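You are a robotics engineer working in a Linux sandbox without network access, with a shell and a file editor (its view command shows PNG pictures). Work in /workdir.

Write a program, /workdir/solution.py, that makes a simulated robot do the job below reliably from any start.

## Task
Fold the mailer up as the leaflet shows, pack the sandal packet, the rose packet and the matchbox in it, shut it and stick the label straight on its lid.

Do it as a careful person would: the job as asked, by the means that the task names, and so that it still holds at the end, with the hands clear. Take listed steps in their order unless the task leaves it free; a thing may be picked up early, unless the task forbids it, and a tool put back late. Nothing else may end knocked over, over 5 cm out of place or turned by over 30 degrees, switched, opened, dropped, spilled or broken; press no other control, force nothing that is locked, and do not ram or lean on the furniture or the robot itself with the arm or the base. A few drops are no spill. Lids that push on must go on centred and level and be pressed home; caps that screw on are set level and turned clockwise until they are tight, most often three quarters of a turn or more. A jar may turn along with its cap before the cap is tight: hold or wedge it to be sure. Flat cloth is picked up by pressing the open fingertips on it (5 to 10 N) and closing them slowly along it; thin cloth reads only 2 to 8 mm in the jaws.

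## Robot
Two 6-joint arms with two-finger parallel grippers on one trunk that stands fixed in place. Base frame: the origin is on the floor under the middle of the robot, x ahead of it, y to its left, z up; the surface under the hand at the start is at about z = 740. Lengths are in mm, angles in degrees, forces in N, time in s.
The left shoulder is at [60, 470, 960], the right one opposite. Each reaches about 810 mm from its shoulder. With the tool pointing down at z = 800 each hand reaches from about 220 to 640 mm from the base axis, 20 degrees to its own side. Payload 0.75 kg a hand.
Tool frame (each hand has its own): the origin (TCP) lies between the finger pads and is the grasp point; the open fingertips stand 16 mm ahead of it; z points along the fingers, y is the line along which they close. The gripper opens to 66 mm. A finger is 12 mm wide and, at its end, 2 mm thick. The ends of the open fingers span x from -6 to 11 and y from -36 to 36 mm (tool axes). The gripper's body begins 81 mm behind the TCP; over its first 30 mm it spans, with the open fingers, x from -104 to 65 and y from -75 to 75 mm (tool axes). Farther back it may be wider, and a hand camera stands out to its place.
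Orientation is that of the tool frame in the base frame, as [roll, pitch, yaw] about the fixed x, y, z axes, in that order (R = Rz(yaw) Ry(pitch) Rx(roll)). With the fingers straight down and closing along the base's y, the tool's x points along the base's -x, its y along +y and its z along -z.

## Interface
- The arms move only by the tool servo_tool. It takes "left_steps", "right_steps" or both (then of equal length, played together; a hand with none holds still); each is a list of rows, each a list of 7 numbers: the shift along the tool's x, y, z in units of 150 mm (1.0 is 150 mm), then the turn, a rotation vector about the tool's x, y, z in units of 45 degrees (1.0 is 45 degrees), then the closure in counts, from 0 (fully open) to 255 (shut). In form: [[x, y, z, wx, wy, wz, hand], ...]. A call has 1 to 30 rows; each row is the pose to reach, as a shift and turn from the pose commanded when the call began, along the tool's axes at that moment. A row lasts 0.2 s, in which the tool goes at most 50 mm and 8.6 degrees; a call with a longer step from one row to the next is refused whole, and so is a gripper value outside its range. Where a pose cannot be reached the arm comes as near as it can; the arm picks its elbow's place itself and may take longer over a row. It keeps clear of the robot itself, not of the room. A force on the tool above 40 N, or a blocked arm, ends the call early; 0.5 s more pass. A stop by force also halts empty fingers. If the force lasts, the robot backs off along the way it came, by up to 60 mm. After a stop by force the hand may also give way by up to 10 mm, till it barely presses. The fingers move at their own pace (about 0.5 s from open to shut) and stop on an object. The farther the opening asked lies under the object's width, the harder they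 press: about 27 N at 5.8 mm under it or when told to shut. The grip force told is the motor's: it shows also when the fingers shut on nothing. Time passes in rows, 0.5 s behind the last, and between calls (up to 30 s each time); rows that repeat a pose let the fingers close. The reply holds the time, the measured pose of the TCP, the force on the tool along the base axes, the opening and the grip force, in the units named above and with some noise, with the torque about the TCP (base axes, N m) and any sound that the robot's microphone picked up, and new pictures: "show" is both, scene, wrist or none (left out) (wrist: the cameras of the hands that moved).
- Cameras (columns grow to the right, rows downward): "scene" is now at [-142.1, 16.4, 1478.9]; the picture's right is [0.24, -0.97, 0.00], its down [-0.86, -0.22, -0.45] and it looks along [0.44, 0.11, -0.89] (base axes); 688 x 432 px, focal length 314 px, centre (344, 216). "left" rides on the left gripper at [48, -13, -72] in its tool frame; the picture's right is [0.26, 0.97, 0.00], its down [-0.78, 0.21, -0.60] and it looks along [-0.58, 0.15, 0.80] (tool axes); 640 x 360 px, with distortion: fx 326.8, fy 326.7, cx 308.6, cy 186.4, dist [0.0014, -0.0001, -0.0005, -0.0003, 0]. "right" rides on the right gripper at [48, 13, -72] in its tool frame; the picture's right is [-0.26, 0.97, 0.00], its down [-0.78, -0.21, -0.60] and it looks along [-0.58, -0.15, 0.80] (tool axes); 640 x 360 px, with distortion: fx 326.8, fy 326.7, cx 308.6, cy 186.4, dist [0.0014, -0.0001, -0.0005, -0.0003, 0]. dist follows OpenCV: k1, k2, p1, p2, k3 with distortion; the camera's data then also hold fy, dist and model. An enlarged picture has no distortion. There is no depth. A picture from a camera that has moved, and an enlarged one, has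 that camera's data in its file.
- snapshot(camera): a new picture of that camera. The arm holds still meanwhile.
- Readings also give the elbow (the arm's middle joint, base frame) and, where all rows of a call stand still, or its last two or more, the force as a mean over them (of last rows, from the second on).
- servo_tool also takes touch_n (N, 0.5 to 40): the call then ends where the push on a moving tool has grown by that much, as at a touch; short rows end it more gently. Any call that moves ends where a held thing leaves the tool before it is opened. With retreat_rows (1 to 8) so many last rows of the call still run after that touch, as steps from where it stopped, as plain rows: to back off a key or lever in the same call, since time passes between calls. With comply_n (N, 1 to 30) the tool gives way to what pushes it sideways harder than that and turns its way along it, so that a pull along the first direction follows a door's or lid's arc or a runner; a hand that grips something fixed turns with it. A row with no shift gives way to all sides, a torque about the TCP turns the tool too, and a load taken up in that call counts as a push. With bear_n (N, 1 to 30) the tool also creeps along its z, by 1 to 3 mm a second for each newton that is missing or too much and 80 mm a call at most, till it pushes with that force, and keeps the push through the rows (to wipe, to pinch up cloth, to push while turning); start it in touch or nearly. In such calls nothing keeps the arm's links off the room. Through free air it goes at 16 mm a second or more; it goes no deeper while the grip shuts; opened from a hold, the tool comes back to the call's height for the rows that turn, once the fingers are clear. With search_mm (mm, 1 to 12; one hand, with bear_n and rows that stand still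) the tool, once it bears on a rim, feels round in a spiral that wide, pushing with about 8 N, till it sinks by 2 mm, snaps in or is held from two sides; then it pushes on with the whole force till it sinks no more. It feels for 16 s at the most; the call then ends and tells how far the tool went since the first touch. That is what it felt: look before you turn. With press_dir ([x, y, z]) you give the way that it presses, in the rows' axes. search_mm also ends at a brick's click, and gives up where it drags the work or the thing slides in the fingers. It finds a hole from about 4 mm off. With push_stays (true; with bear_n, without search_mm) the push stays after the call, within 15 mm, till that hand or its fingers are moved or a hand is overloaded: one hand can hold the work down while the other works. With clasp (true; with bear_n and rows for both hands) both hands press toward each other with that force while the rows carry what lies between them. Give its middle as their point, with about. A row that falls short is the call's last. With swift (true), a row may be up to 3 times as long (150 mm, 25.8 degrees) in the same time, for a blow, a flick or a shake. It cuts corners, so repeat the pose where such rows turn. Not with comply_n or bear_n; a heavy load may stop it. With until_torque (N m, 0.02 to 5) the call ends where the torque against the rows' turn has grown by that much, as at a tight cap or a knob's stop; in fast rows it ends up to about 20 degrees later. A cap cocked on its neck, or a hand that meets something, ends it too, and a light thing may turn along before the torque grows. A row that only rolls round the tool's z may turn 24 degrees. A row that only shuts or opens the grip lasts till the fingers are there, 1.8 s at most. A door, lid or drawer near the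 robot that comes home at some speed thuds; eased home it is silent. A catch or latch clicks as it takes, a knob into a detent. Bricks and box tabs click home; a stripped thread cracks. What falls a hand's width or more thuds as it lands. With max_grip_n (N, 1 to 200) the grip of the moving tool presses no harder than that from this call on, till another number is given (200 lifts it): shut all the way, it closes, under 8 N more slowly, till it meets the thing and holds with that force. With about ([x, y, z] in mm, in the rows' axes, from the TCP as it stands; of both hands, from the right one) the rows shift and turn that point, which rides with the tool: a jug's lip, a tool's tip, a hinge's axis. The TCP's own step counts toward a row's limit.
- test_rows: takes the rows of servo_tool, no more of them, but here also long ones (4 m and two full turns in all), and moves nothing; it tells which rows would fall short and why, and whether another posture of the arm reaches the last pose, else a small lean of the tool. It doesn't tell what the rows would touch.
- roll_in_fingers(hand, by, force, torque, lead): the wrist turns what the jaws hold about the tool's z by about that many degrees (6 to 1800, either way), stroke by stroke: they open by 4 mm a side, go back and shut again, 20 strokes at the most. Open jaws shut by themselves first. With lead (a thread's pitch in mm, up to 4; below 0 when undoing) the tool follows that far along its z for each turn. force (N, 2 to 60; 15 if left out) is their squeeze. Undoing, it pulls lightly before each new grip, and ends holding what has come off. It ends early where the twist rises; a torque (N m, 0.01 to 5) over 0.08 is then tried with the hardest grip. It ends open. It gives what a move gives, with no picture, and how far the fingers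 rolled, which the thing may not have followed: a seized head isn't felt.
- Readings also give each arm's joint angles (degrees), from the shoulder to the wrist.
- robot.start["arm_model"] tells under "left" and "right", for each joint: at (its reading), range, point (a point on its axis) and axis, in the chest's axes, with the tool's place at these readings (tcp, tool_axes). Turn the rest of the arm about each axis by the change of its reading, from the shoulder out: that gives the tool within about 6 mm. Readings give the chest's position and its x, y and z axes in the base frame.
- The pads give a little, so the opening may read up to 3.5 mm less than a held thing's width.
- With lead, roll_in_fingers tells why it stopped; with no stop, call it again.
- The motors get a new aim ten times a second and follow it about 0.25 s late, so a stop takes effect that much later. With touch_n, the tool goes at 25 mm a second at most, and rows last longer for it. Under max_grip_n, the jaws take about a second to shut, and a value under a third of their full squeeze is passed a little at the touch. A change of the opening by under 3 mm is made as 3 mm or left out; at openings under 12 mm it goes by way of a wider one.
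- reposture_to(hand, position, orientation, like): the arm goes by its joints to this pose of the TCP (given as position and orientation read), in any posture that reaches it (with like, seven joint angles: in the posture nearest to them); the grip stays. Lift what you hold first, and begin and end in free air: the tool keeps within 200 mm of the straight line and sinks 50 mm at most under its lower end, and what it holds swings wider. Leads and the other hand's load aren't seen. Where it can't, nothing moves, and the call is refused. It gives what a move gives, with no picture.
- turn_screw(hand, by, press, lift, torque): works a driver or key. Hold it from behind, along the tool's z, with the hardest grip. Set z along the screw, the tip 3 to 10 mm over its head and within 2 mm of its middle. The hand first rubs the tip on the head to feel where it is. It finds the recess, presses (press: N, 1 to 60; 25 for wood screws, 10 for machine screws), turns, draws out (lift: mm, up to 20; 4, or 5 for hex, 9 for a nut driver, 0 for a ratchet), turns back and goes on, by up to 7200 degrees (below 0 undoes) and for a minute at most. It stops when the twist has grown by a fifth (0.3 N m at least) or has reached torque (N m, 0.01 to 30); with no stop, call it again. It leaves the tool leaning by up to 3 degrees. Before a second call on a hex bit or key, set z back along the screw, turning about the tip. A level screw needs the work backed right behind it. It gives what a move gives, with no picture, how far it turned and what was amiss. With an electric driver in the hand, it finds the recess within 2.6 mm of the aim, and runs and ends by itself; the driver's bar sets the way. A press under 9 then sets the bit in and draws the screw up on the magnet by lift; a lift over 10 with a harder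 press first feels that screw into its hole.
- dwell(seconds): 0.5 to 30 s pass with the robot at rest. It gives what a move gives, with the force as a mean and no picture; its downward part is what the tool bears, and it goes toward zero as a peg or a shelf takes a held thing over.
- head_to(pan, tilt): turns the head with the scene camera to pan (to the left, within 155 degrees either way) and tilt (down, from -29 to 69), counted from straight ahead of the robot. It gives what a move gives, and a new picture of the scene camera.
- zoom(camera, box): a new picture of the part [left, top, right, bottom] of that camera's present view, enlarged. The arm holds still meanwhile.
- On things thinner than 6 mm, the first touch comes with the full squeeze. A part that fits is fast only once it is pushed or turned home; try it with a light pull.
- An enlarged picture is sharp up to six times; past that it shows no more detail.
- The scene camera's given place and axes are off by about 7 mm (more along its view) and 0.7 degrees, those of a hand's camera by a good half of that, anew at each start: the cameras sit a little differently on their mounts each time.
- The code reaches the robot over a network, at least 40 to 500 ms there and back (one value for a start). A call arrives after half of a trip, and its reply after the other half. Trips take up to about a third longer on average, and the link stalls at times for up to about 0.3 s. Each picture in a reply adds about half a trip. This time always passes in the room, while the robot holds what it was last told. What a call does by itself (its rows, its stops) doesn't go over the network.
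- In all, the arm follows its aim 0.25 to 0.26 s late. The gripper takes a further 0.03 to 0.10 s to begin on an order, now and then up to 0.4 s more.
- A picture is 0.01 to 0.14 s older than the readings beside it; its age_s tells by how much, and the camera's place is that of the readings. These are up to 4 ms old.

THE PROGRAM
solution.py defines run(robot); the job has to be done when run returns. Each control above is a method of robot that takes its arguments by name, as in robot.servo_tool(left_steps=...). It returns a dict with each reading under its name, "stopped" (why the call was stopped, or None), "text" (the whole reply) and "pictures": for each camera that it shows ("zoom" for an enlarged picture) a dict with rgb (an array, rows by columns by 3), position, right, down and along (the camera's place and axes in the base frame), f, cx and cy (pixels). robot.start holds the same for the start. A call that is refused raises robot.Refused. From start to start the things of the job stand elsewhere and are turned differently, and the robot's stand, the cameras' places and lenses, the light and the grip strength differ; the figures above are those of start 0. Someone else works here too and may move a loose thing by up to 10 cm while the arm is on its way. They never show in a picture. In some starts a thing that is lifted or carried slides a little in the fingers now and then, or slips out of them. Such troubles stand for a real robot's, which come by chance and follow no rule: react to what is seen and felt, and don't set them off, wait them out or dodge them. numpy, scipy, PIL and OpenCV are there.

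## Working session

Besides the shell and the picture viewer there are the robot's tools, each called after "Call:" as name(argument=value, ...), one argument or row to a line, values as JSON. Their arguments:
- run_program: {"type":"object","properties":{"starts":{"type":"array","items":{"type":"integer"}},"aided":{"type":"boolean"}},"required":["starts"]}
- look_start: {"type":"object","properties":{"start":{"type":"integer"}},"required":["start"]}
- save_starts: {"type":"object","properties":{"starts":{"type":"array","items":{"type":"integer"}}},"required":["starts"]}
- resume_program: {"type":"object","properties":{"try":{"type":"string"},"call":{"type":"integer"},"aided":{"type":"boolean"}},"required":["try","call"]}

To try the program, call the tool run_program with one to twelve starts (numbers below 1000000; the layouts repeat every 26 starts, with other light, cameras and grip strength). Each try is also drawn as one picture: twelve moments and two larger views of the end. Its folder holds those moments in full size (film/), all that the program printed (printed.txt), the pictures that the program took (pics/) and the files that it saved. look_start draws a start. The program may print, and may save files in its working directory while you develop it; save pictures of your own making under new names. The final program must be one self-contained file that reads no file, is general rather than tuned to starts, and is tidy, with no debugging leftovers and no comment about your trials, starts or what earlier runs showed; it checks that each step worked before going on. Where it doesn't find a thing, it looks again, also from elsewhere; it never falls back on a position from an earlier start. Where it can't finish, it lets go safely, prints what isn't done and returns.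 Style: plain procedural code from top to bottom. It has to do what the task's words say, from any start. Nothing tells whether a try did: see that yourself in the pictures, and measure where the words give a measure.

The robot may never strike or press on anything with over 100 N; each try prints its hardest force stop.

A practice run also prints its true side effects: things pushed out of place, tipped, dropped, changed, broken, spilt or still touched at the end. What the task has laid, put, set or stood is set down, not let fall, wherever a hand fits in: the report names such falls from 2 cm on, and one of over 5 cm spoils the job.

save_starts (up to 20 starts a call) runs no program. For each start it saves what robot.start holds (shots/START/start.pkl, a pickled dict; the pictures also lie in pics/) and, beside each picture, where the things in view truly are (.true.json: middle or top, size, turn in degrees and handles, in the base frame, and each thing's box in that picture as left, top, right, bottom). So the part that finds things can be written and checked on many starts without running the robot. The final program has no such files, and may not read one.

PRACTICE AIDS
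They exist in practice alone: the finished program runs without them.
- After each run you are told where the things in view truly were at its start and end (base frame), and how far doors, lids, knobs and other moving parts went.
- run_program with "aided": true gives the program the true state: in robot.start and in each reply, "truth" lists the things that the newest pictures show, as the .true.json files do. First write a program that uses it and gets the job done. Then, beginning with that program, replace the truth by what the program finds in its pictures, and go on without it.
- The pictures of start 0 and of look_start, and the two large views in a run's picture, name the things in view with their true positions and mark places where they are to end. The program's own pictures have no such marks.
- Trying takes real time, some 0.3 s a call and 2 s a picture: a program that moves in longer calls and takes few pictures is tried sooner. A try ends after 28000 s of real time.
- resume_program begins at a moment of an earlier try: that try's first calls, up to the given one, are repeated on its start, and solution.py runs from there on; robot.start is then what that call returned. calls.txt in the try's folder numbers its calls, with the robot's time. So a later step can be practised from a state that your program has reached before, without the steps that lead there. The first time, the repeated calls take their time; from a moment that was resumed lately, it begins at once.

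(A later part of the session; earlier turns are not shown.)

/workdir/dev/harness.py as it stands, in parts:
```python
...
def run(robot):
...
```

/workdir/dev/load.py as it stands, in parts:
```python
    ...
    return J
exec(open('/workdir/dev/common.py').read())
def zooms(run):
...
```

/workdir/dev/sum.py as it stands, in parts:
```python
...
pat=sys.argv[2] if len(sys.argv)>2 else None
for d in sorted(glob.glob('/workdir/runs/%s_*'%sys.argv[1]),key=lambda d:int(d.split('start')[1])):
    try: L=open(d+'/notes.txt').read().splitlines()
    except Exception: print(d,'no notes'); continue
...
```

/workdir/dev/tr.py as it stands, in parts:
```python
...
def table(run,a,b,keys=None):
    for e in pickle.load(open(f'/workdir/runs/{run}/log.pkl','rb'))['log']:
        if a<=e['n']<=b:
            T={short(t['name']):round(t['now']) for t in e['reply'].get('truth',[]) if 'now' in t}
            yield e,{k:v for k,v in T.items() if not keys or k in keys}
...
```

Call:
run_program(
  starts=[1,2,3,5,6,7,9,10,11,12,15,16],
  aided=true,
)

```text
start 1: the program ran to its end; ended at 842 s after 294 calls; force stops 1, the hardest at 45 N; side effects: none; picture: runs/073_start1/film.png
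truly, at the start (base frame, mm): mailer middle [351.0, -5.0, 741.0], turned -79.0 degrees; sandal packet middle [302.0, -263.0, 751.0], turned 172.0 degrees; mailer inside top [354.0, -5.0, 742.0], turned -79.0 degrees; rose packet middle [577.0, -246.0, 751.0], turned 127.0 degrees; matchbox middle [412.0, -234.0, 748.0], turned 70.0 degrees; label middle [487.0, 286.0, 815.0], turned -90.0 degrees; mailer left outer wall middle [329.0, 103.0, 741.0], turned to -0.0 degrees (shut 90.0, open 0.0); mailer left wall top middle [324.0, 128.0, 741.0], turned to -0.0 degrees (shut 90.0, open 0.0); mailer left back ear middle [402.0, 112.0, 741.0], turned to 0.0 degrees (shut 90.0, open 0.0); mailer left front ear middle [258.0, 84.0, 741.0], turned to -0.0 degrees (shut 90.0, open 0.0); mailer left inner wall middle [319.0, 154.0, 741.0], turned to 0.0 degrees (shut 90.0, open 0.0); mailer back wall middle [424.0, 9.0, 741.0], turned to -0.0 degrees (shut 90.0, open 0.0); mailer front wall middle [277.0, -20.0, 741.0], turned to 0.0 degrees (shut 90.0, open 0.0); mailer left lid wing middle [480.0, 117.0, 741.0], turned to 0.0 degrees (shut 90.0, open 0.0); mailer lid middle [497.0, 23.0, 741.0], turned to -0.0 degrees (shut 90.0, open 0.0); mailer right outer wall middle [372.0, -113.0, 741.0], turned to -0.0 degrees (shut 90.0, open 0.0)
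truly, at the end (base frame, mm): mailer middle [356.0, -10.0, 741.0], turned -86.0 degrees; sandal packet middle [620.0, -292.0, 751.0], turned -60.0 degrees; mailer inside top [360.0, -10.0, 742.0], turned -86.0 degrees; rose packet middle [577.0, -246.0, 751.0], turned 127.0 degrees; matchbox middle [412.0, -234.0, 748.0], turned 70.0 degrees; label middle [487.0, 286.0, 815.0], turned -90.0 degrees; purple pot middle [330.0, -436.0, 762.0], turned -90.0 degrees; green pot middle [330.0, -360.0, 762.0], turned -90.0 degrees; red pot middle [330.0, -512.0, 762.0], turned -90.0 degrees; yellow pot middle [330.0, -588.0, 762.0], turned -90.0 degrees; short divider middle [515.0, -395.0, 761.0], turned 0.0 degrees; short divider middle [515.0, -431.0, 761.0], turned 0.0 degrees; long divider middle [515.0, -359.0, 761.0], turned 0.0 degrees; label feeder middle [530.0, 286.0, 777.0], turned -90.0 degrees; mailer right lid wing middle [416.0, -101.0, 841.0], turned to -0.4 degrees (shut 90.0, open 0.0); mailer left lid wing middle [401.0, 88.0, 841.0], turned to -0.0 degrees (shut 90.0, open 0.0)
truly, parts that move: mailer left outer wall turns from 90 (shut) to 0 (open) degrees: -0 at the start, -0.6 to 96.5 on the way, 45.8 at the end; mailer left wall top turns from 90 (shut) to 0 (open) degrees: -0 at the start, -0 to 99.1 on the way, 62.3 at the end; mailer left back ear turns from 90 (shut) to 0 (open) degrees: 0 at the start, 0 to 148.4 on the way, 88.6 at the end; mailer left front ear turns from 90 (shut) to 0 (open) degrees: -0 at the start, -0 to 143.4 on the way, 85.8 at the end; mailer left inner wall turns from 90 (shut) to 0 (open) degrees: 0 at the start, 0 to 109.3 on the way, 19.4 at the end; mailer back wall turns from 90 (shut) to 0 (open) degrees: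 -0 at the start, -0 to 101.4 on the way, 88.7 at the end; mailer front wall turns from 90 (shut) to 0 (open) degrees: 0 at the start, -6.7 to 134 on the way, 88.7 at the end; mailer left lid wing turns from 90 (shut) to 0 (open) degrees: 0 at the start, 0 to 0.1 on the way, -0 at the end
FAILED the left side is not locked

start 2: the program ran to its end; ended at 813 s after 332 calls; force stops 0; side effects: none; picture: runs/073_start2/film.png
truly, at the start (base frame, mm): mailer middle [366.0, -54.0, 741.0], turned -87.0 degrees; sandal packet middle [540.0, -158.0, 753.0], turned -65.0 degrees; mailer inside top [370.0, -53.0, 742.0], turned -87.0 degrees; rose packet middle [653.0, -235.0, 751.0], turned -170.0 degrees; matchbox middle [364.0, -218.0, 750.0], turned -77.0 degrees; label middle [405.0, 278.0, 815.0], turned -60.0 degrees; mailer left outer wall middle [359.0, 56.0, 741.0], turned to -0.0 degrees (shut 90.0, open 0.0); mailer left wall top middle [358.0, 82.0, 741.0], turned to -0.0 degrees (shut 90.0, open 0.0); mailer left inner wall middle [356.0, 108.0, 741.0], turned to -0.0 degrees (shut 90.0, open 0.0); mailer left front ear middle [286.0, 47.0, 741.0], turned to -0.0 degrees (shut 90.0, open 0.0); mailer left back ear middle [433.0, 56.0, 741.0], turned to 0.0 degrees (shut 90.0, open 0.0); mailer front wall middle [292.0, -58.0, 741.0], turned to -0.0 degrees (shut 90.0, open 0.0); mailer back wall middle [441.0, -49.0, 741.0], turned to -0.0 degrees (shut 90.0, open 0.0); mailer left lid wing middle [511.0, 50.0, 741.0], turned to 0.0 degrees (shut 90.0, open 0.0); mailer right front ear middle [299.0, -163.0, 741.0], turned to -0.0 degrees (shut 90.0, open 0.0); mailer right outer wall middle [373.0, -163.0, 741.0], turned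 to -0.0 degrees (shut 90.0, open 0.0)
truly, at the end (base frame, mm): mailer middle [360.0, -33.0, 741.0], turned -88.0 degrees; sandal packet middle [592.0, -292.0, 751.0], turned 0.0 degrees; mailer inside top [364.0, -33.0, 742.0], turned -88.0 degrees; rose packet middle [653.0, -235.0, 751.0], turned -170.0 degrees; matchbox middle [511.0, -278.0, 748.0], turned 120.0 degrees; label middle [405.0, 278.0, 815.0], turned -60.0 degrees; purple pot middle [330.0, -436.0, 762.0], turned -90.0 degrees; green pot middle [330.0, -360.0, 762.0], turned -90.0 degrees; red pot middle [330.0, -512.0, 762.0], turned -90.0 degrees; label feeder middle [442.0, 300.0, 777.0], turned -60.0 degrees; yellow pot middle [330.0, -588.0, 762.0], turned -90.0 degrees; short divider middle [515.0, -395.0, 761.0], turned 0.0 degrees; short divider middle [515.0, -431.0, 761.0], turned 0.0 degrees; long divider middle [515.0, -359.0, 761.0], turned 0.0 degrees; mailer right wall top middle [363.0, -150.0, 781.0], turned to 29.8 degrees (shut 90.0, open 0.0); mailer right inner wall middle [362.0, -129.0, 793.0], turned to 73.5 degrees (shut 90.0, open 0.0)
truly, parts that move: mailer left outer wall turns from 90 (shut) to 0 (open) degrees: -0 at the start, -0.6 to 94.9 on the way, 41 at the end; mailer left wall top turns from 90 (shut) to 0 (open) degrees: -0 at the start, -0 to 6.8 on the way, 1.2 at the end; mailer left inner wall turns from 90 (shut) to 0 (open) degrees: -0 at the start, -0 to 30.5 on the way, 13.9 at the end; mailer left front ear turns from 90 (shut) to 0 (open) degrees: -0 at the start, -0.1 to 141.7 on the way, 82.6 at the end; mailer left back ear turns from 90 (shut) to 0 (open) degrees: 0 at the start, 0 to 146.6 on the way, 80.3 at the end; mailer front wall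 turns from 90 (shut) to 0 (open) degrees: -0 at the start, -7.6 to 133.6 on the way, 78.8 at the end; mailer back wall turns from 90 (shut) to 0 (open) degrees: -0 at the start, -0 to 101.9 on the way, 69.2 at the end; mailer left lid wing turns from 90 (shut) to 0 (open) degrees: 0 at the start, -1.6 to 3.4 on the way, 0.7 at the end
FAILED the right side is not locked

start 3: the program ran to its end; ended at 1212 s after 435 calls; force stops 0; side effects: none; picture: runs/073_start3/film.png
truly, at the start (base frame, mm): mailer middle [392.0, 21.0, 741.0], turned -67.0 degrees; sandal packet middle [364.0, -253.0, 751.0], turned 87.0 degrees; mailer inside top [396.0, 23.0, 742.0], turned -67.0 degrees; rose packet middle [384.0, -176.0, 751.0], turned 101.0 degrees; matchbox middle [561.0, -167.0, 748.0], turned -162.0 degrees; label middle [497.0, 280.0, 815.0], turned -115.0 degrees; green pot middle [280.0, -310.0, 762.0], turned -90.0 degrees; long divider middle [465.0, -309.0, 761.0], turned 0.0 degrees; mailer right front ear middle [366.0, -104.0, 741.0], turned to -0.0 degrees (shut 90.0, open 0.0); mailer left front ear middle [284.0, 89.0, 741.0], turned to -0.0 degrees (shut 90.0, open 0.0); short divider middle [465.0, -345.0, 761.0], turned 0.0 degrees; mailer right inner wall middle [456.0, -128.0, 741.0], turned to 0.0 degrees (shut 90.0, open 0.0); mailer left wall top middle [339.0, 147.0, 741.0], turned to -0.0 degrees (shut 90.0, open 0.0); mailer left outer wall middle [349.0, 122.0, 741.0], turned to -0.0 degrees (shut 90.0, open 0.0); mailer right wall top middle [446.0, -104.0, 741.0], turned to 0.0 degrees (shut 90.0, open 0.0); mailer left inner wall middle [329.0, 170.0, 741.0], turned to -0.0 degrees (shut 90.0, open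 0.0)
truly, at the end (base frame, mm): label middle [421.0, -24.0, 791.0], turned -92.0 degrees; purple pot middle [280.0, -386.0, 762.0], turned -90.0 degrees; red pot middle [280.0, -462.0, 762.0], turned -90.0 degrees; green pot middle [280.0, -310.0, 762.0], turned -90.0 degrees; yellow pot middle [280.0, -538.0, 762.0], turned -90.0 degrees; short divider middle [465.0, -381.0, 761.0], turned 0.0 degrees; short divider middle [465.0, -345.0, 761.0], turned 0.0 degrees; long divider middle [465.0, -309.0, 761.0], turned 0.0 degrees; gift box middle [465.0, -540.0, 777.0], turned -90.0 degrees; brass burner middle [345.0, -660.0, 768.0], turned -90.0 degrees; label feeder middle [536.0, 262.0, 777.0], turned -115.0 degrees; mailer right wall top middle [416.0, -92.0, 789.0], turned to 88.5 degrees (shut 90.0, open 0.0); mailer right outer wall middle [416.0, -94.0, 765.0], turned to 89.4 degrees (shut 90.0, open 0.0); mailer right lid wing middle [414.0, -86.0, 772.0], turned to 89.0 degrees (shut 90.0, open 0.0); mailer right inner wall middle [416.0, -89.0, 766.0], turned to 90.6 degrees (shut 90.0, open 0.0); mailer left wall top middle [418.0, 76.0, 789.0], turned to 87.2 degrees (shut 90.0, open 0.0)
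truly, parts that move: mailer right front ear turns from 90 (shut) to 0 (open) degrees: -0 at the start, -1.5 to 140.5 on the way, 89.4 at the end; mailer left front ear turns from 90 (shut) to 0 (open) degrees: -0 at the start, -0 to 139.2 on the way, 89.4 at the end; mailer right inner wall turns from 90 (shut) to 0 (open) degrees: 0 at the start, 0 to 106.4 on the way, 90.6 at the end; mailer left wall top turns from 90 (shut) to 0 (open) degrees: -0 at the start, -0 to 88.1 on the way, 87.2 at the end; mailer left outer wall turns from 90 (shut) to 0 (open) degrees: -0 at the start, -0.6 to 96.2 on the way, 89.4 at the end; mailer right wall top turns from 90 (shut) to 0 (open) degrees: 0 at the start, -0.2 to 89.5 on the way, 88.5 at the end; mailer left inner wall turns from 90 (shut) to 0 (open) degrees: -0 at the start, -0 to 101.2 on the way, 92 at the end; mailer left back ear turns from 90 (shut) to 0 (open) degrees: 0 at the start, 0 to 148.5 on the way, 89.4 at the end
DONE

start 5: the program ran to its end; ended at 759 s after 301 calls; force stops 1, the hardest at 47 N; side effects: none; picture: runs/073_start5/film.png
truly, at the start (base frame, mm): mailer middle [343.0, 91.0, 741.0], turned -120.0 degrees; sandal packet middle [479.0, -108.0, 752.0], turned 119.0 degrees; mailer inside top [346.0, 89.0, 742.0], turned -120.0 degrees; rose packet middle [387.0, -233.0, 751.0], turned -77.0 degrees; matchbox middle [577.0, -73.0, 748.0], turned -25.0 degrees; label middle [464.0, 267.0, 815.0], turned -53.0 degrees; long divider middle [465.0, -309.0, 761.0], turned 0.0 degrees; green pot middle [280.0, -310.0, 762.0], turned -90.0 degrees; mailer right lid wing middle [425.0, -67.0, 741.0], turned to 0.0 degrees (shut 90.0, open 0.0); mailer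 right back ear middle [353.0, -37.0, 741.0], turned to 0.0 degrees (shut 90.0, open 0.0); short divider middle [465.0, -345.0, 761.0], turned 0.0 degrees; mailer right inner wall middle [261.0, -49.0, 741.0], turned to 0.0 degrees (shut 90.0, open 0.0); mailer right wall top middle [274.0, -27.0, 741.0], turned to 0.0 degrees (shut 90.0, open 0.0); short divider middle [465.0, -381.0, 761.0], turned 0.0 degrees; mailer right outer wall middle [287.0, -4.0, 741.0], turned to 0.0 degrees (shut 90.0, open 0.0); purple pot middle [280.0, -386.0, 762.0], turned -90.0 degrees
truly, at the end (base frame, mm): mailer middle [353.0, -9.0, 741.0], turned -92.0 degrees; sandal packet middle [608.0, -277.0, 751.0], turned 90.0 degrees; mailer inside top [357.0, -9.0, 742.0], turned -92.0 degrees; rose packet middle [387.0, -233.0, 751.0], turned -77.0 degrees; matchbox middle [529.0, -247.0, 748.0], turned -30.0 degrees; label middle [464.0, 267.0, 815.0], turned -53.0 degrees; purple pot middle [280.0, -386.0, 762.0], turned -90.0 degrees; red pot middle [280.0, -462.0, 762.0], turned -90.0 degrees; green pot middle [280.0, -310.0, 762.0], turned -90.0 degrees; yellow pot middle [280.0, -538.0, 762.0], turned -90.0 degrees; short divider middle [465.0, -381.0, 761.0], turned 0.0 degrees; short divider middle [465.0, -345.0, 761.0], turned 0.0 degrees; long divider middle [465.0, -309.0, 761.0], turned 0.0 degrees; gift box middle [465.0, -540.0, 777.0], turned -90.0 degrees; label feeder middle [499.0, 293.0, 777.0], turned -53.0 degrees; brass burner middle [345.0, -660.0, 768.0], turned -90.0 degrees
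truly, parts that move: mailer right lid wing turns from 90 (shut) to 0 (open) degrees: 0 at the start, 0 to 0.2 on the way, 0 at the end; mailer right back ear turns from 90 (shut) to 0 (open) degrees: 0 at the start, 0 to 147.6 on the way, 87.3 at the end; mailer right inner wall turns from 90 (shut) to 0 (open) degrees: 0 at the start, 0 to 91.9 on the way, 14.1 at the end; mailer right wall top turns from 90 (shut) to 0 (open) degrees: 0 at the start, 0 to 106.2 on the way, 61.1 at the end; mailer right outer wall turns from 90 (shut) to 0 (open) degrees: 0 at the start, -0.4 to 97.1 on the way, 54.2 at the end; mailer left front ear turns from 90 (shut) to 0 (open) degrees: -0 at the start, -0 to 140.7 on the way, 83.2 at the end; mailer left outer wall turns from 90 (shut) to 0 (open) degrees: -0 at the start, -0.6 to 95 on the way, 40.8 at the end; mailer left wall top turns from 90 (shut) to 0 (open) degrees: -0 at the start, -0 to 5.7 on the way, 1.2 at the end
FAILED the right side is not locked

start 6: the program ran to its end; ended at 575 s after 227 calls; force stops 0; side effects: none; picture: runs/073_start6/film.png
truly, at the start (base frame, mm): mailer middle [382.0, 90.0, 741.0], turned 20.0 degrees; sandal packet middle [494.0, -81.0, 751.0], turned 177.0 degrees; mailer inside top [380.0, 93.0, 742.0], turned 20.0 degrees; rose packet middle [574.0, -190.0, 751.0], turned 76.0 degrees; matchbox middle [570.0, 10.0, 748.0], turned -131.0 degrees; label middle [451.0, 284.0, 815.0], turned -86.0 degrees; mailer left front ear middle [308.0, -15.0, 741.0], turned to -0.0 degrees (shut 90.0, open 0.0); mailer back wall middle [356.0, 160.0, 741.0], turned to 0.0 degrees (shut 90.0, open 0.0); mailer left back ear middle [258.0, 123.0, 741.0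], turned to 0.0 degrees (shut 90.0, open 0.0); mailer lid middle [331.0, 230.0, 741.0], turned to 0.0 degrees (shut 90.0, open 0.0); mailer left lid wing middle [241.0, 199.0, 741.0], turned to -0.0 degrees (shut 90.0, open 0.0); mailer front wall middle [407.0, 19.0, 741.0], turned to 0.0 degrees (shut 90.0, open 0.0); mailer left outer wall middle [278.0, 52.0, 741.0], turned to -0.0 degrees (shut 90.0, open 0.0); mailer left wall top middle [254.0, 43.0, 741.0], turned to 0.0 degrees (shut 90.0, open 0.0); mailer left inner wall middle [229.0, 35.0, 741.0], turned to 0.0 degrees (shut 90.0, open 0.0); mailer tuck flap middle [308.0, 296.0, 741.0], turned to -0.0 degrees (shut 90.0, open 0.0)
truly, at the end (base frame, mm): mailer middle [346.0, -9.0, 741.0], turned -91.0 degrees; sandal packet middle [546.0, -244.0, 751.0], turned -60.0 degrees; mailer inside top [350.0, -9.0, 742.0], turned -91.0 degrees; rose packet middle [619.0, -275.0, 751.0], turned 119.0 degrees; matchbox middle [618.0, -188.0, 748.0], turned -92.0 degrees; label middle [451.0, 284.0, 815.0], turned -86.0 degrees; purple pot middle [280.0, -386.0, 762.0], turned -90.0 degrees; red pot middle [280.0, -462.0, 762.0], turned -90.0 degrees; green pot middle [280.0, -310.0, 762.0], turned -90.0 degrees; yellow pot middle [280.0, -538.0, 762.0], turned -90.0 degrees; short divider middle [465.0, -381.0, 761.0], turned 0.0 degrees; short divider middle [465.0, -345.0, 761.0], turned 0.0 degrees; long divider middle [465.0, -309.0, 761.0], turned 0.0 degrees; gift box middle [465.0, -540.0, 777.0], turned -90.0 degrees; label feeder middle [493.0, 287.0, 777.0], turned -86.0 degrees; brass burner middle [345.0, -660.0, 768.0], turned -90.0 degrees
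truly, parts that move: mailer left front ear turns from 90 (shut) to 0 (open) degrees: -0 at the start, -0.3 to 0.1 on the way, -0 at the end; mailer back wall turns from 90 (shut) to 0 (open) degrees: 0 at the start, 0 to 101.4 on the way, 56.3 at the end; mailer left back ear turns from 90 (shut) to 0 (open) degrees: 0 at the start, 0 to 0.4 on the way, 0.4 at the end; mailer lid turns from 90 (shut) to 0 (open) degrees: 0 at the start, 0 to 0.4 on the way, 0.2 at the end; mailer left lid wing turns from 90 (shut) to 0 (open) degrees: -0 at the start, -0 to 0.2 on the way, 0.2 at the end; mailer front wall turns from 90 (shut) to 0 (open) degrees: 0 at the start, -6.2 to 137.2 on the way, 26.5 at the end; mailer left outer wall turns from 90 (shut) to 0 (open) degrees: -0 at the start, -0.6 to 0.1 on the way, 0 at the end; mailer left wall top turns from 90 (shut) to 0 (open) degrees: 0 at the start, 0 to 0.4 on the way, 0.1 at the end
FAILED the mailer was lost from sight

start 7: the program ran to its end; ended at 881 s after 334 calls; force stops 1, the hardest at 45 N; side effects: none; picture: runs/073_start7/film.png
truly, at the start (base frame, mm): mailer middle [372.0, 41.0, 741.0], turned -100.0 degrees; sandal packet middle [483.0, -224.0, 751.0], turned -105.0 degrees; mailer inside top [376.0, 40.0, 742.0], turned -100.0 degrees; rose packet middle [542.0, -129.0, 751.0], turned 152.0 degrees; matchbox middle [354.0, -236.0, 748.0], turned 0.0 degrees; label middle [436.0, 347.0, 815.0], turned -108.0 degrees; mailer left front ear middle [317.0, 157.0, 741.0], turned to -0.0 degrees (shut 90.0, open 0.0); mailer left outer wall middle [391.0, 149.0, 741.0], turned to -0.0 degrees (shut 90.0, open 0.0); mailer front wall middle [299.0, 53.0, 741.0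], turned to 0.0 degrees (shut 90.0, open 0.0); mailer left wall top middle [395.0, 175.0, 741.0], turned to -0.0 degrees (shut 90.0, open 0.0); mailer left inner wall middle [399.0, 201.0, 741.0], turned to 0.0 degrees (shut 90.0, open 0.0); mailer right inner wall middle [345.0, -119.0, 741.0], turned to 0.0 degrees (shut 90.0, open 0.0); mailer left back ear middle [462.0, 133.0, 741.0], turned to 0.0 degrees (shut 90.0, open 0.0); mailer right wall top middle [350.0, -93.0, 741.0], turned to -0.0 degrees (shut 90.0, open 0.0); mailer back wall middle [446.0, 28.0, 741.0], turned to -0.0 degrees (shut 90.0, open 0.0); mailer right outer wall middle [354.0, -67.0, 741.0], turned to -0.0 degrees (shut 90.0, open 0.0)
truly, at the end (base frame, mm): mailer middle [356.0, -11.0, 741.0], turned -90.0 degrees; sandal packet middle [483.0, -224.0, 751.0], turned -105.0 degrees; mailer inside top [360.0, -11.0, 742.0], turned -90.0 degrees; rose packet middle [609.0, -288.0, 751.0], turned 179.0 degrees; matchbox middle [594.0, -197.0, 748.0], turned 90.0 degrees; label middle [436.0, 347.0, 815.0], turned -108.0 degrees; purple pot middle [280.0, -386.0, 762.0], turned -90.0 degrees; red pot middle [280.0, -462.0, 762.0], turned -90.0 degrees; green pot middle [280.0, -310.0, 762.0], turned -90.0 degrees; yellow pot middle [280.0, -538.0, 762.0], turned -90.0 degrees; short divider middle [465.0, -381.0, 761.0], turned 0.0 degrees; short divider middle [465.0, -345.0, 761.0], turned 0.0 degrees; label feeder middle [477.0, 333.0, 777.0], turned -108.0 degrees; long divider middle [465.0, -309.0, 761.0], turned 0.0 degrees; gift box middle [465.0, -540.0, 777.0], turned -90.0 degrees; brass burner middle [345.0, -660.0, 768.0], turned -90.0 degrees
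truly, parts that move: mailer left front ear turns from 90 (shut) to 0 (open) degrees: -0 at the start, -0.1 to 141.1 on the way, 84.8 at the end; mailer left outer wall turns from 90 (shut) to 0 (open) degrees: -0 at the start, -0.6 to 94.6 on the way, 40.7 at the end; mailer front wall turns from 90 (shut) to 0 (open) degrees: 0 at the start, -6.3 to 134.7 on the way, 88 at the end; mailer left wall top turns from 90 (shut) to 0 (open) degrees: -0 at the start, -0 to 126.6 on the way, 70.3 at the end; mailer left inner wall turns from 90 (shut) to 0 (open) degrees: 0 at the start, -12.1 to 128.2 on the way, 11.9 at the end; mailer right inner wall turns from 90 (shut) to 0 (open) degrees: 0 at the start, 0 to 100.2 on the way, 89.8 at the end; mailer left back ear turns from 90 (shut) to 0 (open) degrees: 0 at the start, 0 to 148 on the way, 92.4 at the end; mailer right wall top turns from 90 (shut) to 0 (open) degrees: -0 at the start, -0 to 90.5 on the way, 89.4 at the end
FAILED the left side is not locked

start 9: the program ran to its end; ended at 953 s after 353 calls; force stops 0; side effects: order sandal is still touched; picture: runs/073_start9/film.png
truly, at the start (base frame, mm): mailer middle [399.0, 142.0, 741.0], turned -82.0 degrees; sandal packet middle [310.0, -178.0, 751.0], turned -123.0 degrees; mailer inside top [403.0, 143.0, 742.0], turned -82.0 degrees; rose packet middle [558.0, -181.0, 751.0], turned -111.0 degrees; matchbox middle [427.0, -143.0, 748.0], turned -55.0 degrees; label middle [577.0, 327.0, 815.0], turned -78.0 degrees; mailer left outer wall middle [384.0, 251.0, 741.0], turned to -0.0 degrees (shut 90.0, open 0.0); green pot middle [330.0, -260.0, 762.0], turned -90.0 degrees; mailer left front ear middle [312.0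, 237.0, 741.0], turned to -0.0 degrees (shut 90.0, open 0.0); mailer left wall top middle [381.0, 277.0, 741.0], turned to -0.0 degrees (shut 90.0, open 0.0); mailer left inner wall middle [377.0, 303.0, 741.0], turned to 0.0 degrees (shut 90.0, open 0.0); mailer front wall middle [325.0, 132.0, 741.0], turned to 0.0 degrees (shut 90.0, open 0.0); mailer left back ear middle [458.0, 256.0, 741.0], turned to 0.0 degrees (shut 90.0, open 0.0); mailer right inner wall middle [420.0, -18.0, 741.0], turned to 0.0 degrees (shut 90.0, open 0.0); mailer back wall middle [473.0, 152.0, 741.0], turned to -0.0 degrees (shut 90.0, open 0.0); mailer right front ear middle [340.0, 28.0, 741.0], turned to -0.0 degrees (shut 90.0, open 0.0)
truly, at the end (base frame, mm): mailer middle [370.0, 13.0, 741.0], turned -103.0 degrees; sandal packet middle [278.0, -413.0, 1041.0], turned 3.0 degrees; mailer inside top [374.0, 12.0, 742.0], turned -103.0 degrees; rose packet middle [558.0, -181.0, 751.0], turned -111.0 degrees; matchbox middle [429.0, -354.0, 748.0], turned -59.0 degrees; label middle [577.0, 327.0, 815.0], turned -78.0 degrees; red pot middle [330.0, -412.0, 762.0], turned -90.0 degrees; yellow pot middle [330.0, -488.0, 762.0], turned -90.0 degrees; purple pot middle [330.0, -336.0, 762.0], turned -90.0 degrees; green pot middle [330.0, -260.0, 762.0], turned -90.0 degrees; brass burner middle [395.0, -610.0, 768.0], turned -90.0 degrees; gift box middle [515.0, -490.0, 777.0], turned -90.0 degrees; short divider middle [515.0, -331.0, 761.0], turned 0.0 degrees; short divider middle [515.0, -295.0, 761.0], turned 0.0 degrees; long divider middle [515.0, -259.0, 761.0], turned 0.0 degrees; mailer right lid wing middle [401.0, -92.0, 841.0], turned to -0.6 degrees (shut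 90.0, open 0.0)
truly, parts that move: mailer left outer wall turns from 90 (shut) to 0 (open) degrees: -0 at the start, -0.7 to 94.9 on the way, 89.4 at the end; mailer left front ear turns from 90 (shut) to 0 (open) degrees: -0 at the start, -0.2 to 141.4 on the way, 89.4 at the end; mailer left wall top turns from 90 (shut) to 0 (open) degrees: -0 at the start, -0 to 84.6 on the way, 83.6 at the end; mailer left inner wall turns from 90 (shut) to 0 (open) degrees: 0 at the start, 0 to 102.5 on the way, 95.4 at the end; mailer front wall turns from 90 (shut) to 0 (open) degrees: 0 at the start, -7.2 to 136.9 on the way, 87.3 at the end; mailer left back ear turns from 90 (shut) to 0 (open) degrees: 0 at the start, 0 to 148.6 on the way, 89.4 at the end; mailer right inner wall turns from 90 (shut) to 0 (open) degrees: 0 at the start, 0 to 107.3 on the way, 93.1 at the end; mailer back wall turns from 90 (shut) to 0 (open) degrees: -0 at the start, -0 to 102 on the way, 87.1 at the end
FAILED the sandal packet was not found

start 10: the program ran to its end; ended at 682 s after 279 calls; force stops 1, the hardest at 40 N; side effects: order front is still touched; picture: runs/073_start10/film.png
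truly, at the start (base frame, mm): mailer middle [299.0, -30.0, 741.0], turned -98.0 degrees; sandal packet middle [283.0, -205.0, 753.0], turned -24.0 degrees; mailer inside top [303.0, -31.0, 742.0], turned -98.0 degrees; rose packet middle [452.0, -231.0, 751.0], turned -25.0 degrees; matchbox middle [447.0, -134.0, 750.0], turned -178.0 degrees; label middle [328.0, 343.0, 815.0], turned -84.0 degrees; mailer left outer wall middle [315.0, 79.0, 741.0], turned to -0.0 degrees (shut 90.0, open 0.0); mailer left back ear middle [387.0, 63.0, 741.0], turned to 0.0 degrees (shut 90.0, open 0.0); mailer left wall top middle [319.0, 105.0, 741.0], turned to -0.0 degrees (shut 90.0, open 0.0); mailer left inner wall middle [323.0, 130.0, 741.0], turned to -0.0 degrees (shut 90.0, open 0.0); mailer left front ear middle [242.0, 85.0, 741.0], turned to -0.0 degrees (shut 90.0, open 0.0); mailer back wall middle [373.0, -41.0, 741.0], turned to -0.0 degrees (shut 90.0, open 0.0); mailer left lid wing middle [462.0, 41.0, 741.0], turned to 0.0 degrees (shut 90.0, open 0.0); mailer front wall middle [225.0, -19.0, 741.0], turned to -0.0 degrees (shut 90.0, open 0.0); mailer lid middle [446.0, -52.0, 741.0], turned to -0.0 degrees (shut 90.0, open 0.0); mailer tuck flap middle [516.0, -63.0, 741.0], turned to 0.0 degrees (shut 90.0, open 0.0)
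truly, at the end (base frame, mm): mailer middle [354.0, -18.0, 741.0], turned -96.0 degrees; sandal packet middle [623.0, -296.0, 751.0], turned -91.0 degrees; mailer inside top [358.0, -18.0, 742.0], turned -96.0 degrees; rose packet middle [452.0, -231.0, 751.0], turned -25.0 degrees; matchbox middle [544.0, -250.0, 748.0], turned 118.0 degrees; label middle [328.0, 343.0, 815.0], turned -84.0 degrees; mailer front wall middle [302.0, -13.0, 765.0], turned to 86.5 degrees (shut 90.0, open 0.0); mailer right front ear middle [315.0, -100.0, 765.0], turned to 84.2 degrees (shut 90.0, open 0.0); mailer left inner wall middle [369.0, 119.0, 796.0], turned to 14.5 degrees (shut 90.0, open 0.0); mailer left wall top middle [367.0, 105.0, 774.0], turned to 1.2 degrees (shut 90.0, open 0.0); mailer right outer wall middle [344.0, -119.0, 760.0], turned to 50.7 degrees (shut 90.0, open 0.0); mailer left back ear middle [410.0, 68.0, 771.0], turned to 69.5 degrees (shut 90.0, open 0.0); mailer left outer wall middle [365.0, 85.0, 757.0], turned to 41.5 degrees (shut 90.0, open 0.0); mailer left front ear middle [333.0, 71.0, 765.0], turned to 83.0 degrees (shut 90.0, open 0.0); mailer right wall top middle [342.0, -135.0, 780.0], turned to 1.2 degrees (shut 90.0, open 0.0); mailer left lid wing middle [470.0, 65.0, 824.0], turned to 0.0 degrees (shut 90.0, open 0.0)
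truly, parts that move: mailer left outer wall turns from 90 (shut) to 0 (open) degrees: -0 at the start, -0.6 to 96 on the way, 41.5 at the end; mailer left back ear turns from 90 (shut) to 0 (open) degrees: 0 at the start, 0 to 146 on the way, 69.5 at the end; mailer left wall top turns from 90 (shut) to 0 (open) degrees: -0 at the start, -0 to 11.1 on the way, 1.2 at the end; mailer left inner wall turns from 90 (shut) to 0 (open) degrees: -0 at the start, -0.1 to 32.5 on the way, 14.5 at the end; mailer left front ear turns from 90 (shut) to 0 (open) degrees: -0 at the start, -0 to 140.5 on the way, 83 at the end; mailer back wall turns from 90 (shut) to 0 (open) degrees: -0 at the start, -0 to 101.2 on the way, 60.3 at the end; mailer left lid wing turns from 90 (shut) to 0 (open) degrees: 0 at the start, 0 to 0 on the way, 0 at the end; mailer front wall turns from 90 (shut) to 0 (open) degrees: -0 at the start, -5.7 to 127.5 on the way, 86.5 at the end
FAILED the back wall could not be stood upright

start 11: the program ran to its end; ended at 831 s after 323 calls; force stops 0; side effects: none; picture: runs/073_start11/film.png
truly, at the start (base frame, mm): mailer middle [335.0, -21.0, 741.0], turned -87.0 degrees; sandal packet middle [312.0, -226.0, 752.0], turned 90.0 degrees; mailer inside top [339.0, -20.0, 742.0], turned -87.0 degrees; rose packet middle [556.0, -267.0, 751.0], turned -161.0 degrees; matchbox middle [446.0, -226.0, 748.0], turned -148.0 degrees; label middle [460.0, 257.0, 815.0], turned -60.0 degrees; long divider middle [465.0, -359.0, 761.0], turned 0.0 degrees; short divider middle [465.0, -395.0, 761.0], turned 0.0 degrees; short divider middle [465.0, -431.0, 761.0], turned 0.0 degrees; green pot middle [280.0, -360.0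, 762.0], turned -90.0 degrees; purple pot middle [280.0, -436.0, 762.0], turned -90.0 degrees; mailer right inner wall middle [344.0, -182.0, 741.0], turned to -0.0 degrees (shut 90.0, open 0.0); mailer right wall top middle [343.0, -157.0, 741.0], turned to -0.0 degrees (shut 90.0, open 0.0); red pot middle [280.0, -512.0, 762.0], turned -90.0 degrees; mailer right back ear middle [414.0, -122.0, 741.0], turned to 0.0 degrees (shut 90.0, open 0.0); gift box middle [465.0, -590.0, 777.0], turned -90.0 degrees
truly, at the end (base frame, mm): mailer middle [351.0, -25.0, 741.0], turned -90.0 degrees; sandal packet middle [622.0, -287.0, 751.0], turned 1.0 degrees; mailer inside top [355.0, -25.0, 742.0], turned -90.0 degrees; rose packet middle [556.0, -267.0, 751.0], turned -161.0 degrees; matchbox middle [446.0, -226.0, 748.0], turned -148.0 degrees; label middle [460.0, 257.0, 815.0], turned -60.0 degrees; purple pot middle [280.0, -436.0, 762.0], turned -90.0 degrees; green pot middle [280.0, -360.0, 762.0], turned -90.0 degrees; red pot middle [280.0, -512.0, 762.0], turned -90.0 degrees; short divider middle [465.0, -395.0, 761.0], turned 0.0 degrees; short divider middle [465.0, -431.0, 761.0], turned 0.0 degrees; yellow pot middle [280.0, -588.0, 762.0], turned -90.0 degrees; long divider middle [465.0, -359.0, 761.0], turned 0.0 degrees; label feeder middle [497.0, 279.0, 777.0], turned -60.0 degrees; gift box middle [465.0, -590.0, 777.0], turned -90.0 degrees; mailer right wall top middle [351.0, -141.0, 781.0], turned to 29.2 degrees (shut 90.0, open 0.0)
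truly, parts that move: mailer right inner wall turns from 90 (shut) to 0 (open) degrees: -0 at the start, -0 to 124.7 on the way, 73.8 at the end; mailer right wall top turns from 90 (shut) to 0 (open) degrees: -0 at the start, -0 to 57.4 on the way, 29.2 at the end; mailer right back ear turns from 90 (shut) to 0 (open) degrees: 0 at the start, 0 to 149.1 on the way, 88.3 at the end; mailer left back ear turns from 90 (shut) to 0 (open) degrees: 0 at the start, 0 to 148.3 on the way, 81.2 at the end; mailer left outer wall turns from 90 (shut) to 0 (open) degrees: -0 at the start, -0.6 to 96.8 on the way, 41.9 at the end; mailer left wall top turns from 90 (shut) to 0 (open) degrees: -0 at the start, -0 to 9.3 on the way, 1.2 at the end; mailer back wall turns from 90 (shut) to 0 (open) degrees: -0 at the start, -0 to 100.1 on the way, 68.9 at the end; mailer left inner wall turns from 90 (shut) to 0 (open) degrees: -0 at the start, -0 to 30.9 on the way, 13.9 at the end
FAILED the right side is not locked

start 12: the program ran to its end; ended at 1344 s after 474 calls; force stops 0; side effects: none; picture: runs/073_start12/film.png
truly, at the start (base frame, mm): mailer middle [312.0, 28.0, 741.0], turned -87.0 degrees; sandal packet middle [412.0, -249.0, 751.0], turned 112.0 degrees; mailer inside top [316.0, 28.0, 742.0], turned -87.0 degrees; rose packet middle [581.0, -121.0, 751.0], turned -92.0 degrees; matchbox middle [523.0, -226.0, 748.0], turned 5.0 degrees; label middle [427.0, 208.0, 815.0], turned -62.0 degrees; mailer right inner wall middle [320.0, -133.0, 741.0], turned to 0.0 degrees (shut 90.0, open 0.0); mailer right wall top middle [318.0, -108.0, 741.0], turned to -0.0 degrees (shut 90.0, open 0.0); mailer right back ear middle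 [390.0, -74.0, 741.0], turned to 0.0 degrees (shut 90.0, open 0.0); mailer right outer wall middle [317.0, -82.0, 741.0], turned to -0.0 degrees (shut 90.0, open 0.0); mailer left outer wall middle [308.0, 138.0, 741.0], turned to -0.0 degrees (shut 90.0, open 0.0); mailer left back ear middle [381.0, 137.0, 741.0], turned to 0.0 degrees (shut 90.0, open 0.0); mailer back wall middle [387.0, 32.0, 741.0], turned to -0.0 degrees (shut 90.0, open 0.0); mailer left wall top middle [306.0, 164.0, 741.0], turned to -0.0 degrees (shut 90.0, open 0.0); mailer right lid wing middle [467.0, -60.0, 741.0], turned to 0.0 degrees (shut 90.0, open 0.0); mailer left inner wall middle [305.0, 190.0, 741.0], turned to 0.0 degrees (shut 90.0, open 0.0)
truly, at the end (base frame, mm): label middle [416.0, -20.0, 789.0], turned -90.0 degrees; purple pot middle [280.0, -436.0, 762.0], turned -90.0 degrees; green pot middle [280.0, -360.0, 762.0], turned -90.0 degrees; red pot middle [280.0, -512.0, 762.0], turned -90.0 degrees; yellow pot middle [280.0, -588.0, 762.0], turned -90.0 degrees; short divider middle [465.0, -395.0, 761.0], turned 0.0 degrees; short divider middle [465.0, -431.0, 761.0], turned 0.0 degrees; long divider middle [465.0, -359.0, 761.0], turned 0.0 degrees; label feeder middle [465.0, 228.0, 777.0], turned -62.0 degrees; gift box middle [465.0, -590.0, 777.0], turned -90.0 degrees; brass burner middle [345.0, -710.0, 768.0], turned -90.0 degrees; mailer left wall top middle [415.0, 84.0, 789.0], turned to 88.1 degrees (shut 90.0, open 0.0); mailer right wall top middle [414.0, -84.0, 789.0], turned to 89.0 degrees (shut 90.0, open 0.0); mailer left outer wall middle [415.0, 86.0, 765.0], turned to 89.4 degrees (shut 90.0, open 0.0); mailer right outer wall middle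 [414.0, -86.0, 765.0], turned to 89.4 degrees (shut 90.0, open 0.0); mailer left lid wing middle [414.0, 78.0, 769.0], turned to 89.5 degrees (shut 90.0, open 0.0)
truly, parts that move: mailer right inner wall turns from 90 (shut) to 0 (open) degrees: 0 at the start, 0 to 106.7 on the way, 90.1 at the end; mailer right wall top turns from 90 (shut) to 0 (open) degrees: -0 at the start, -0 to 91.2 on the way, 89 at the end; mailer right back ear turns from 90 (shut) to 0 (open) degrees: 0 at the start, 0 to 148.4 on the way, 89.4 at the end; mailer right outer wall turns from 90 (shut) to 0 (open) degrees: -0 at the start, -0.5 to 96.5 on the way, 89.4 at the end; mailer left outer wall turns from 90 (shut) to 0 (open) degrees: -0 at the start, -0.6 to 96.1 on the way, 89.4 at the end; mailer left back ear turns from 90 (shut) to 0 (open) degrees: 0 at the start, 0 to 144.6 on the way, 89.4 at the end; mailer back wall turns from 90 (shut) to 0 (open) degrees: -0 at the start, -0 to 101.3 on the way, 91.1 at the end; mailer left wall top turns from 90 (shut) to 0 (open) degrees: -0 at the start, -0.7 to 88.8 on the way, 88.1 at the end
DONE

start 15: the program ran to its end; ended at 1095 s after 401 calls; force stops 0; side effects: none; picture: runs/073_start15/film.png
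truly, at the start (base frame, mm): mailer middle [345.0, -67.0, 741.0], turned -83.0 degrees; sandal packet middle [293.0, -270.0, 751.0], turned 75.0 degrees; mailer inside top [349.0, -67.0, 742.0], turned -83.0 degrees; rose packet middle [572.0, -287.0, 751.0], turned 156.0 degrees; matchbox middle [617.0, -169.0, 748.0], turned -15.0 degrees; label middle [476.0, 267.0, 815.0], turned -113.0 degrees; mailer right wall top middle [360.0, -203.0, 741.0], turned to -0.0 degrees (shut 90.0, open 0.0); mailer right inner wall middle [363.0, -228.0, 741.0], turned to 0.0 degrees (shut 90.0, open 0.0); mailer right outer wall middle [357.0, -176.0, 741.0], turned to -0.0 degrees (shut 90.0, open 0.0); mailer right front ear middle [284.0, -180.0, 741.0], turned to -0.0 degrees (shut 90.0, open 0.0); mailer right back ear middle [429.0, -164.0, 741.0], turned to 0.0 degrees (shut 90.0, open 0.0); green pot middle [330.0, -360.0, 762.0], turned -90.0 degrees; mailer left wall top middle [329.0, 68.0, 741.0], turned to -0.0 degrees (shut 90.0, open 0.0); mailer left outer wall middle [332.0, 42.0, 741.0], turned to -0.0 degrees (shut 90.0, open 0.0); mailer left inner wall middle [326.0, 94.0, 741.0], turned to 0.0 degrees (shut 90.0, open 0.0); mailer left back ear middle [405.0, 46.0, 741.0], turned to 0.0 degrees (shut 90.0, open 0.0)
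truly, at the end (base frame, mm): mailer middle [361.0, -10.0, 741.0], turned -89.0 degrees; sandal packet middle [362.0, 38.0, 753.0], turned 88.0 degrees; mailer inside top [365.0, -10.0, 742.0], turned -89.0 degrees; rose packet middle [364.0, -62.0, 753.0], turned 95.0 degrees; matchbox middle [360.0, -14.0, 750.0], turned -89.0 degrees; label middle [476.0, 267.0, 815.0], turned -113.0 degrees; purple pot middle [330.0, -436.0, 762.0], turned -90.0 degrees; green pot middle [330.0, -360.0, 762.0], turned -90.0 degrees; red pot middle [330.0, -512.0, 762.0], turned -90.0 degrees; yellow pot middle [330.0, -588.0, 762.0], turned -90.0 degrees; short divider middle [515.0, -431.0, 761.0], turned 0.0 degrees; short divider middle [515.0, -395.0, 761.0], turned 0.0 degrees; long divider middle [515.0, -359.0, 761.0], turned 0.0 degrees; label feeder middle [516.0, 250.0, 777.0], turned -113.0 degrees; gift box middle [515.0, -590.0, 777.0], turned -90.0 degrees; mailer right lid wing middle [360.0, -86.0, 804.0], turned to 93.3 degrees (shut 90.0, open 0.0)
truly, parts that move: mailer right wall top turns from 90 (shut) to 0 (open) degrees: -0 at the start, -0 to 88.9 on the way, 87.8 at the end; mailer right inner wall turns from 90 (shut) to 0 (open) degrees: 0 at the start, 0 to 100.6 on the way, 91.3 at the end; mailer right outer wall turns from 90 (shut) to 0 (open) degrees: -0 at the start, -0.7 to 94.4 on the way, 89.4 at the end; mailer right front ear turns from 90 (shut) to 0 (open) degrees: -0 at the start, -1.5 to 139.2 on the way, 89.4 at the end; mailer right back ear turns from 90 (shut) to 0 (open) degrees: 0 at the start, 0 to 148.9 on the way, 89.4 at the end; mailer left wall top turns from 90 (shut) to 0 (open) degrees: -0 at the start, -0.3 to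 88.7 on the way, 87.7 at the end; mailer left outer wall turns from 90 (shut) to 0 (open) degrees: -0 at the start, -0.6 to 96.9 on the way, 89.4 at the end; mailer left inner wall turns from 90 (shut) to 0 (open) degrees: 0 at the start, -0.1 to 98.2 on the way, 91.4 at the end
FAILED the lid does not stay shut

start 16: the program ran to its end; ended at 870 s after 325 calls; force stops 1, the hardest at 46 N; side effects: none; picture: runs/073_start16/film.png
truly, at the start (base frame, mm): mailer middle [355.0, -1.0, 741.0], turned -90.0 degrees; sandal packet middle [400.0, -175.0, 753.0], turned 66.0 degrees; mailer inside top [359.0, -1.0, 742.0], turned -90.0 degrees; rose packet middle [493.0, -201.0, 751.0], turned 85.0 degrees; matchbox middle [536.0, -114.0, 750.0], turned -117.0 degrees; label middle [435.0, 296.0, 815.0], turned -66.0 degrees; mailer left wall top middle [355.0, 136.0, 741.0], turned to -0.0 degrees (shut 90.0, open 0.0); mailer left inner wall middle [354.0, 161.0, 741.0], turned to -0.0 degrees (shut 90.0, open 0.0); mailer left outer wall middle [355.0, 109.0, 741.0], turned to -0.0 degrees (shut 90.0, open 0.0); mailer left front ear middle [281.0, 104.0, 741.0], turned to -0.0 degrees (shut 90.0, open 0.0); mailer left back ear middle [428.0, 105.0, 741.0], turned to 0.0 degrees (shut 90.0, open 0.0); mailer right inner wall middle [357.0, -163.0, 741.0], turned to -0.0 degrees (shut 90.0, open 0.0); mailer right wall top middle [356.0, -137.0, 741.0], turned to -0.0 degrees (shut 90.0, open 0.0); mailer right outer wall middle [356.0, -111.0, 741.0], turned to -0.0 degrees (shut 90.0, open 0.0); mailer right front ear middle [283.0, -106.0, 741.0], turned to -0.0 degrees (shut 90.0, open 0.0); mailer front wall middle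 [281.0, -1.0, 741.0], turned to -0.0 degrees (shut 90.0, open 0.0)
truly, at the end (base frame, mm): mailer middle [366.0, -21.0, 741.0], turned -88.0 degrees; sandal packet middle [400.0, -246.0, 751.0], turned -60.0 degrees; mailer inside top [370.0, -21.0, 742.0], turned -88.0 degrees; rose packet middle [493.0, -201.0, 751.0], turned 85.0 degrees; matchbox middle [614.0, -289.0, 748.0], turned -60.0 degrees; label middle [435.0, 296.0, 815.0], turned -66.0 degrees; purple pot middle [280.0, -386.0, 762.0], turned -90.0 degrees; red pot middle [280.0, -462.0, 762.0], turned -90.0 degrees; green pot middle [280.0, -310.0, 762.0], turned -90.0 degrees; yellow pot middle [280.0, -538.0, 762.0], turned -90.0 degrees; short divider middle [465.0, -381.0, 761.0], turned 0.0 degrees; label feeder middle [474.0, 314.0, 777.0], turned -66.0 degrees; short divider middle [465.0, -345.0, 761.0], turned 0.0 degrees; long divider middle [465.0, -309.0, 761.0], turned 0.0 degrees; gift box middle [465.0, -540.0, 777.0], turned -90.0 degrees; brass burner middle [345.0, -660.0, 768.0], turned -90.0 degrees
truly, parts that move: mailer left wall top turns from 90 (shut) to 0 (open) degrees: -0 at the start, -0.2 to 77.7 on the way, 48.3 at the end; mailer left inner wall turns from 90 (shut) to 0 (open) degrees: -0 at the start, -0.1 to 128.8 on the way, 59.9 at the end; mailer left outer wall turns from 90 (shut) to 0 (open) degrees: -0 at the start, -0.7 to 93.9 on the way, 43 at the end; mailer left front ear turns from 90 (shut) to 0 (open) degrees: -0 at the start, -0 to 139.8 on the way, 84.5 at the end; mailer left back ear turns from 90 (shut) to 0 (open) degrees: 0 at the start, -0.2 to 148.2 on the way, 102.1 at the end; mailer right inner wall turns from 90 (shut) to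 0 (open) degrees: -0 at the start, -0 to 99.3 on the way, 90.7 at the end; mailer right wall top turns from 90 (shut) to 0 (open) degrees: -0 at the start, -0.1 to 89.7 on the way, 88.4 at the end; mailer right outer wall turns from 90 (shut) to 0 (open) degrees: -0 at the start, -0.5 to 95.2 on the way, 89.4 at the end
FAILED the left side is not locked
```

```bash
cd /workdir
cat > dev/rolls.py <<'EOF'
# rolls.py RUN : true angles through each roll
import sys,glob,re,pickle
sys.path.insert(0,'/workdir/dev'); from tr import table
for d in sorted(glob.glob('/workdir/runs/%s_*'%sys.argv[1]),key=lambda d:int(d.split('start')[1])):
    L=open(d+'/notes.txt').read().splitlines(); run=d.split('/')[-1]; seen=set()
    R=[(int(m[1]),m[2]) for l in L for m in [re.match(r'\[(\d+)\]\s+roll_side (\w)',l)] if m]
    for n,h in R:
        if h in seen: continue
        seen.add(h); o=[]; cur={}
        for e,T in table(run,n-30,n+6):
            cur.update(T); now=T
            if e['n']>=n-1:
                s='/'.join(str(T.get(k,'.')) for k in (h+'ow',h+'wt',h+'iw'))
                if not o or o[-1]!=s: o.append(s)
            if e['n']==n: w='F%s B%s e%s,%s'%(cur.get('F'),cur.get('B'),cur.get(h+'fe'),cur.get(h+'be'))
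        st=[l.split()[3][:4] for l in L if 'stood' in l] if h=='r' else ''
        print(run[9:],h,n,w,*st,'|',*o,'CLICK' if any('click' in l and n<int(l[1:l.index(']')])<n+16 for l in L if 'sound' in l) else '')
EOF
python3 dev/rolls.py 073; python3 dev/rolls.py 072
```

```text
1 r 224 F86 B85 e90,88 85.5 | 52/1/16 90/20/38 86/78/43 90/76/104 90/77/102 90/79/102 90/84/97 CLICK
1 l 252 F88 B87 e90,88 | 42/1/16 90/19/37 87/64/57 90/74/106 90/72/104 90/71/109 
2 r 258 F82 B77 e105,88 82.3 83.4 88.4 83.3 83.9 85.8 | 51/1/16 93/15/36 90/23/95 90/47/126 90/49/126 90/50/125 
3 r 249 F86 B86 e90,90 85.9 | 51/1/16 90/21/37 86/80/39 90/74/106 90/77/102 90/80/101 90/87/93 CLICK
3 l 277 F87 B87 e90,84 | 42/1/13 90/25/32 87/86/32 90/79/101 90/80/99 90/82/98 90/88/92 CLICK
5 r 249 F87 B86 e90,87 85.8 85.4 | 53/1/13 90/24/32 87/87/32 89/92/73 90/80/90 89/81/91 89/80/92 
7 r 262 F87 B85 e90,88 84.6 | 51/1/16 90/19/37 87/77/42 90/80/100 90/81/100 90/81/98 90/82/98 
7 l 292 F88 B87 e90,83 | ./1/16 90/18/37 90/31/92 91/50/128 90/50/127 90/54/125 90/55/124 
9 r 247 F87 B85 e90,86 84.7 87.8 | 52/1/15 90/21/36 84/74/47 90/74/104 90/74/103 89/74/103 90/73/107 90/81/99 
9 l 313 F86 B83 e90,88 | 41/1/10 91/26/28 88/83/39 90/78/102 90/78/101 90/79/100 90/80/100 90/84/96 CLICK
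11 r 259 F84 B77 e100,88 78.4 83.2 88.7 83.2 86.5 | 50/1/16 91/18/37 90/57/64 90/54/119 90/54/123 90/51/125 90/52/125 90/51/124 
12 r 242 F86 B84 e90,88 84.2 88.1 | 52/1/15 90/20/37 89/78/39 90/74/107 90/77/102 90/78/102 90/85/96 
12 l 308 F88 B88 e90,86 | 42/1/15 90/22/36 86/73/43 90/80/99 90/81/98 90/83/98 90/89/92 CLICK
15 r 251 F87 B85 e90,88 85.3 | 51/1/16 90/20/37 88/80/40 90/79/101 90/80/99 90/81/99 90/88/92 CLICK
15 l 272 F88 B88 e90,84 | 41/1/14 90/21/32 84/75/48 90/82/98 90/83/98 89/83/96 90/84/96 CLICK
16 r 261 F86 B85 e90,88 83.4 84.4 | 52/1/15 91/24/35 87/81/36 90/80/99 90/81/98 90/82/98 90/88/92 CLICK
16 l 282 F87 B86 e90,76 | 27/1/15 90/16/39 90/27/94 91/47/129 90/47/128 90/48/128 90/55/125 90/55/124 
3 r 247 F87 B86 e90,90 85.9 | 50/1/9 90/32/24 88/90/29 90/80/99 90/81/98 90/83/97 90/88/92 CLICK
3 l 268 F87 B88 e90,86 | 42/1/9 90/30/24 86/90/29 90/79/101 90/80/101 90/89/92 CLICK
9 r 258 F87 B85 e90,86 85.4 | 51/1/9 90/32/23 86/86/31 90/78/102 90/78/101 90/79/100 90/81/100 90/88/92 CLICK
9 l 279 F88 B87 e90,86 | 41/1/12 90/26/30 84/81/40 90/79/102 90/79/100 90/80/100 90/80/99 90/82/99 CLICK
12 r 229 F86 B85 e90,87 84.5 | 52/1/9 90/33/23 87/87/28 89/77/97 89/75/100 90/79/100 90/80/100 90/88/92 CLICK
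12 l 257 F88 B87 e90,86 | 40/1/9 90/31/25 85/88/28 90/74/104 90/76/105 90/86/95 CLICK
14 r 232 F87 B86 e90,86 86.1 | 49/1/8 90/33/23 87/91/30 90/75/102 89/74/103 90/74/106 90/88/93 CLICK
14 l 253 F87 B87 e90,82 | 37/1/8 90/30/22 86/90/30 90/79/101 90/80/99 89/81/98 90/82/98 90/89/91 CLICK
```

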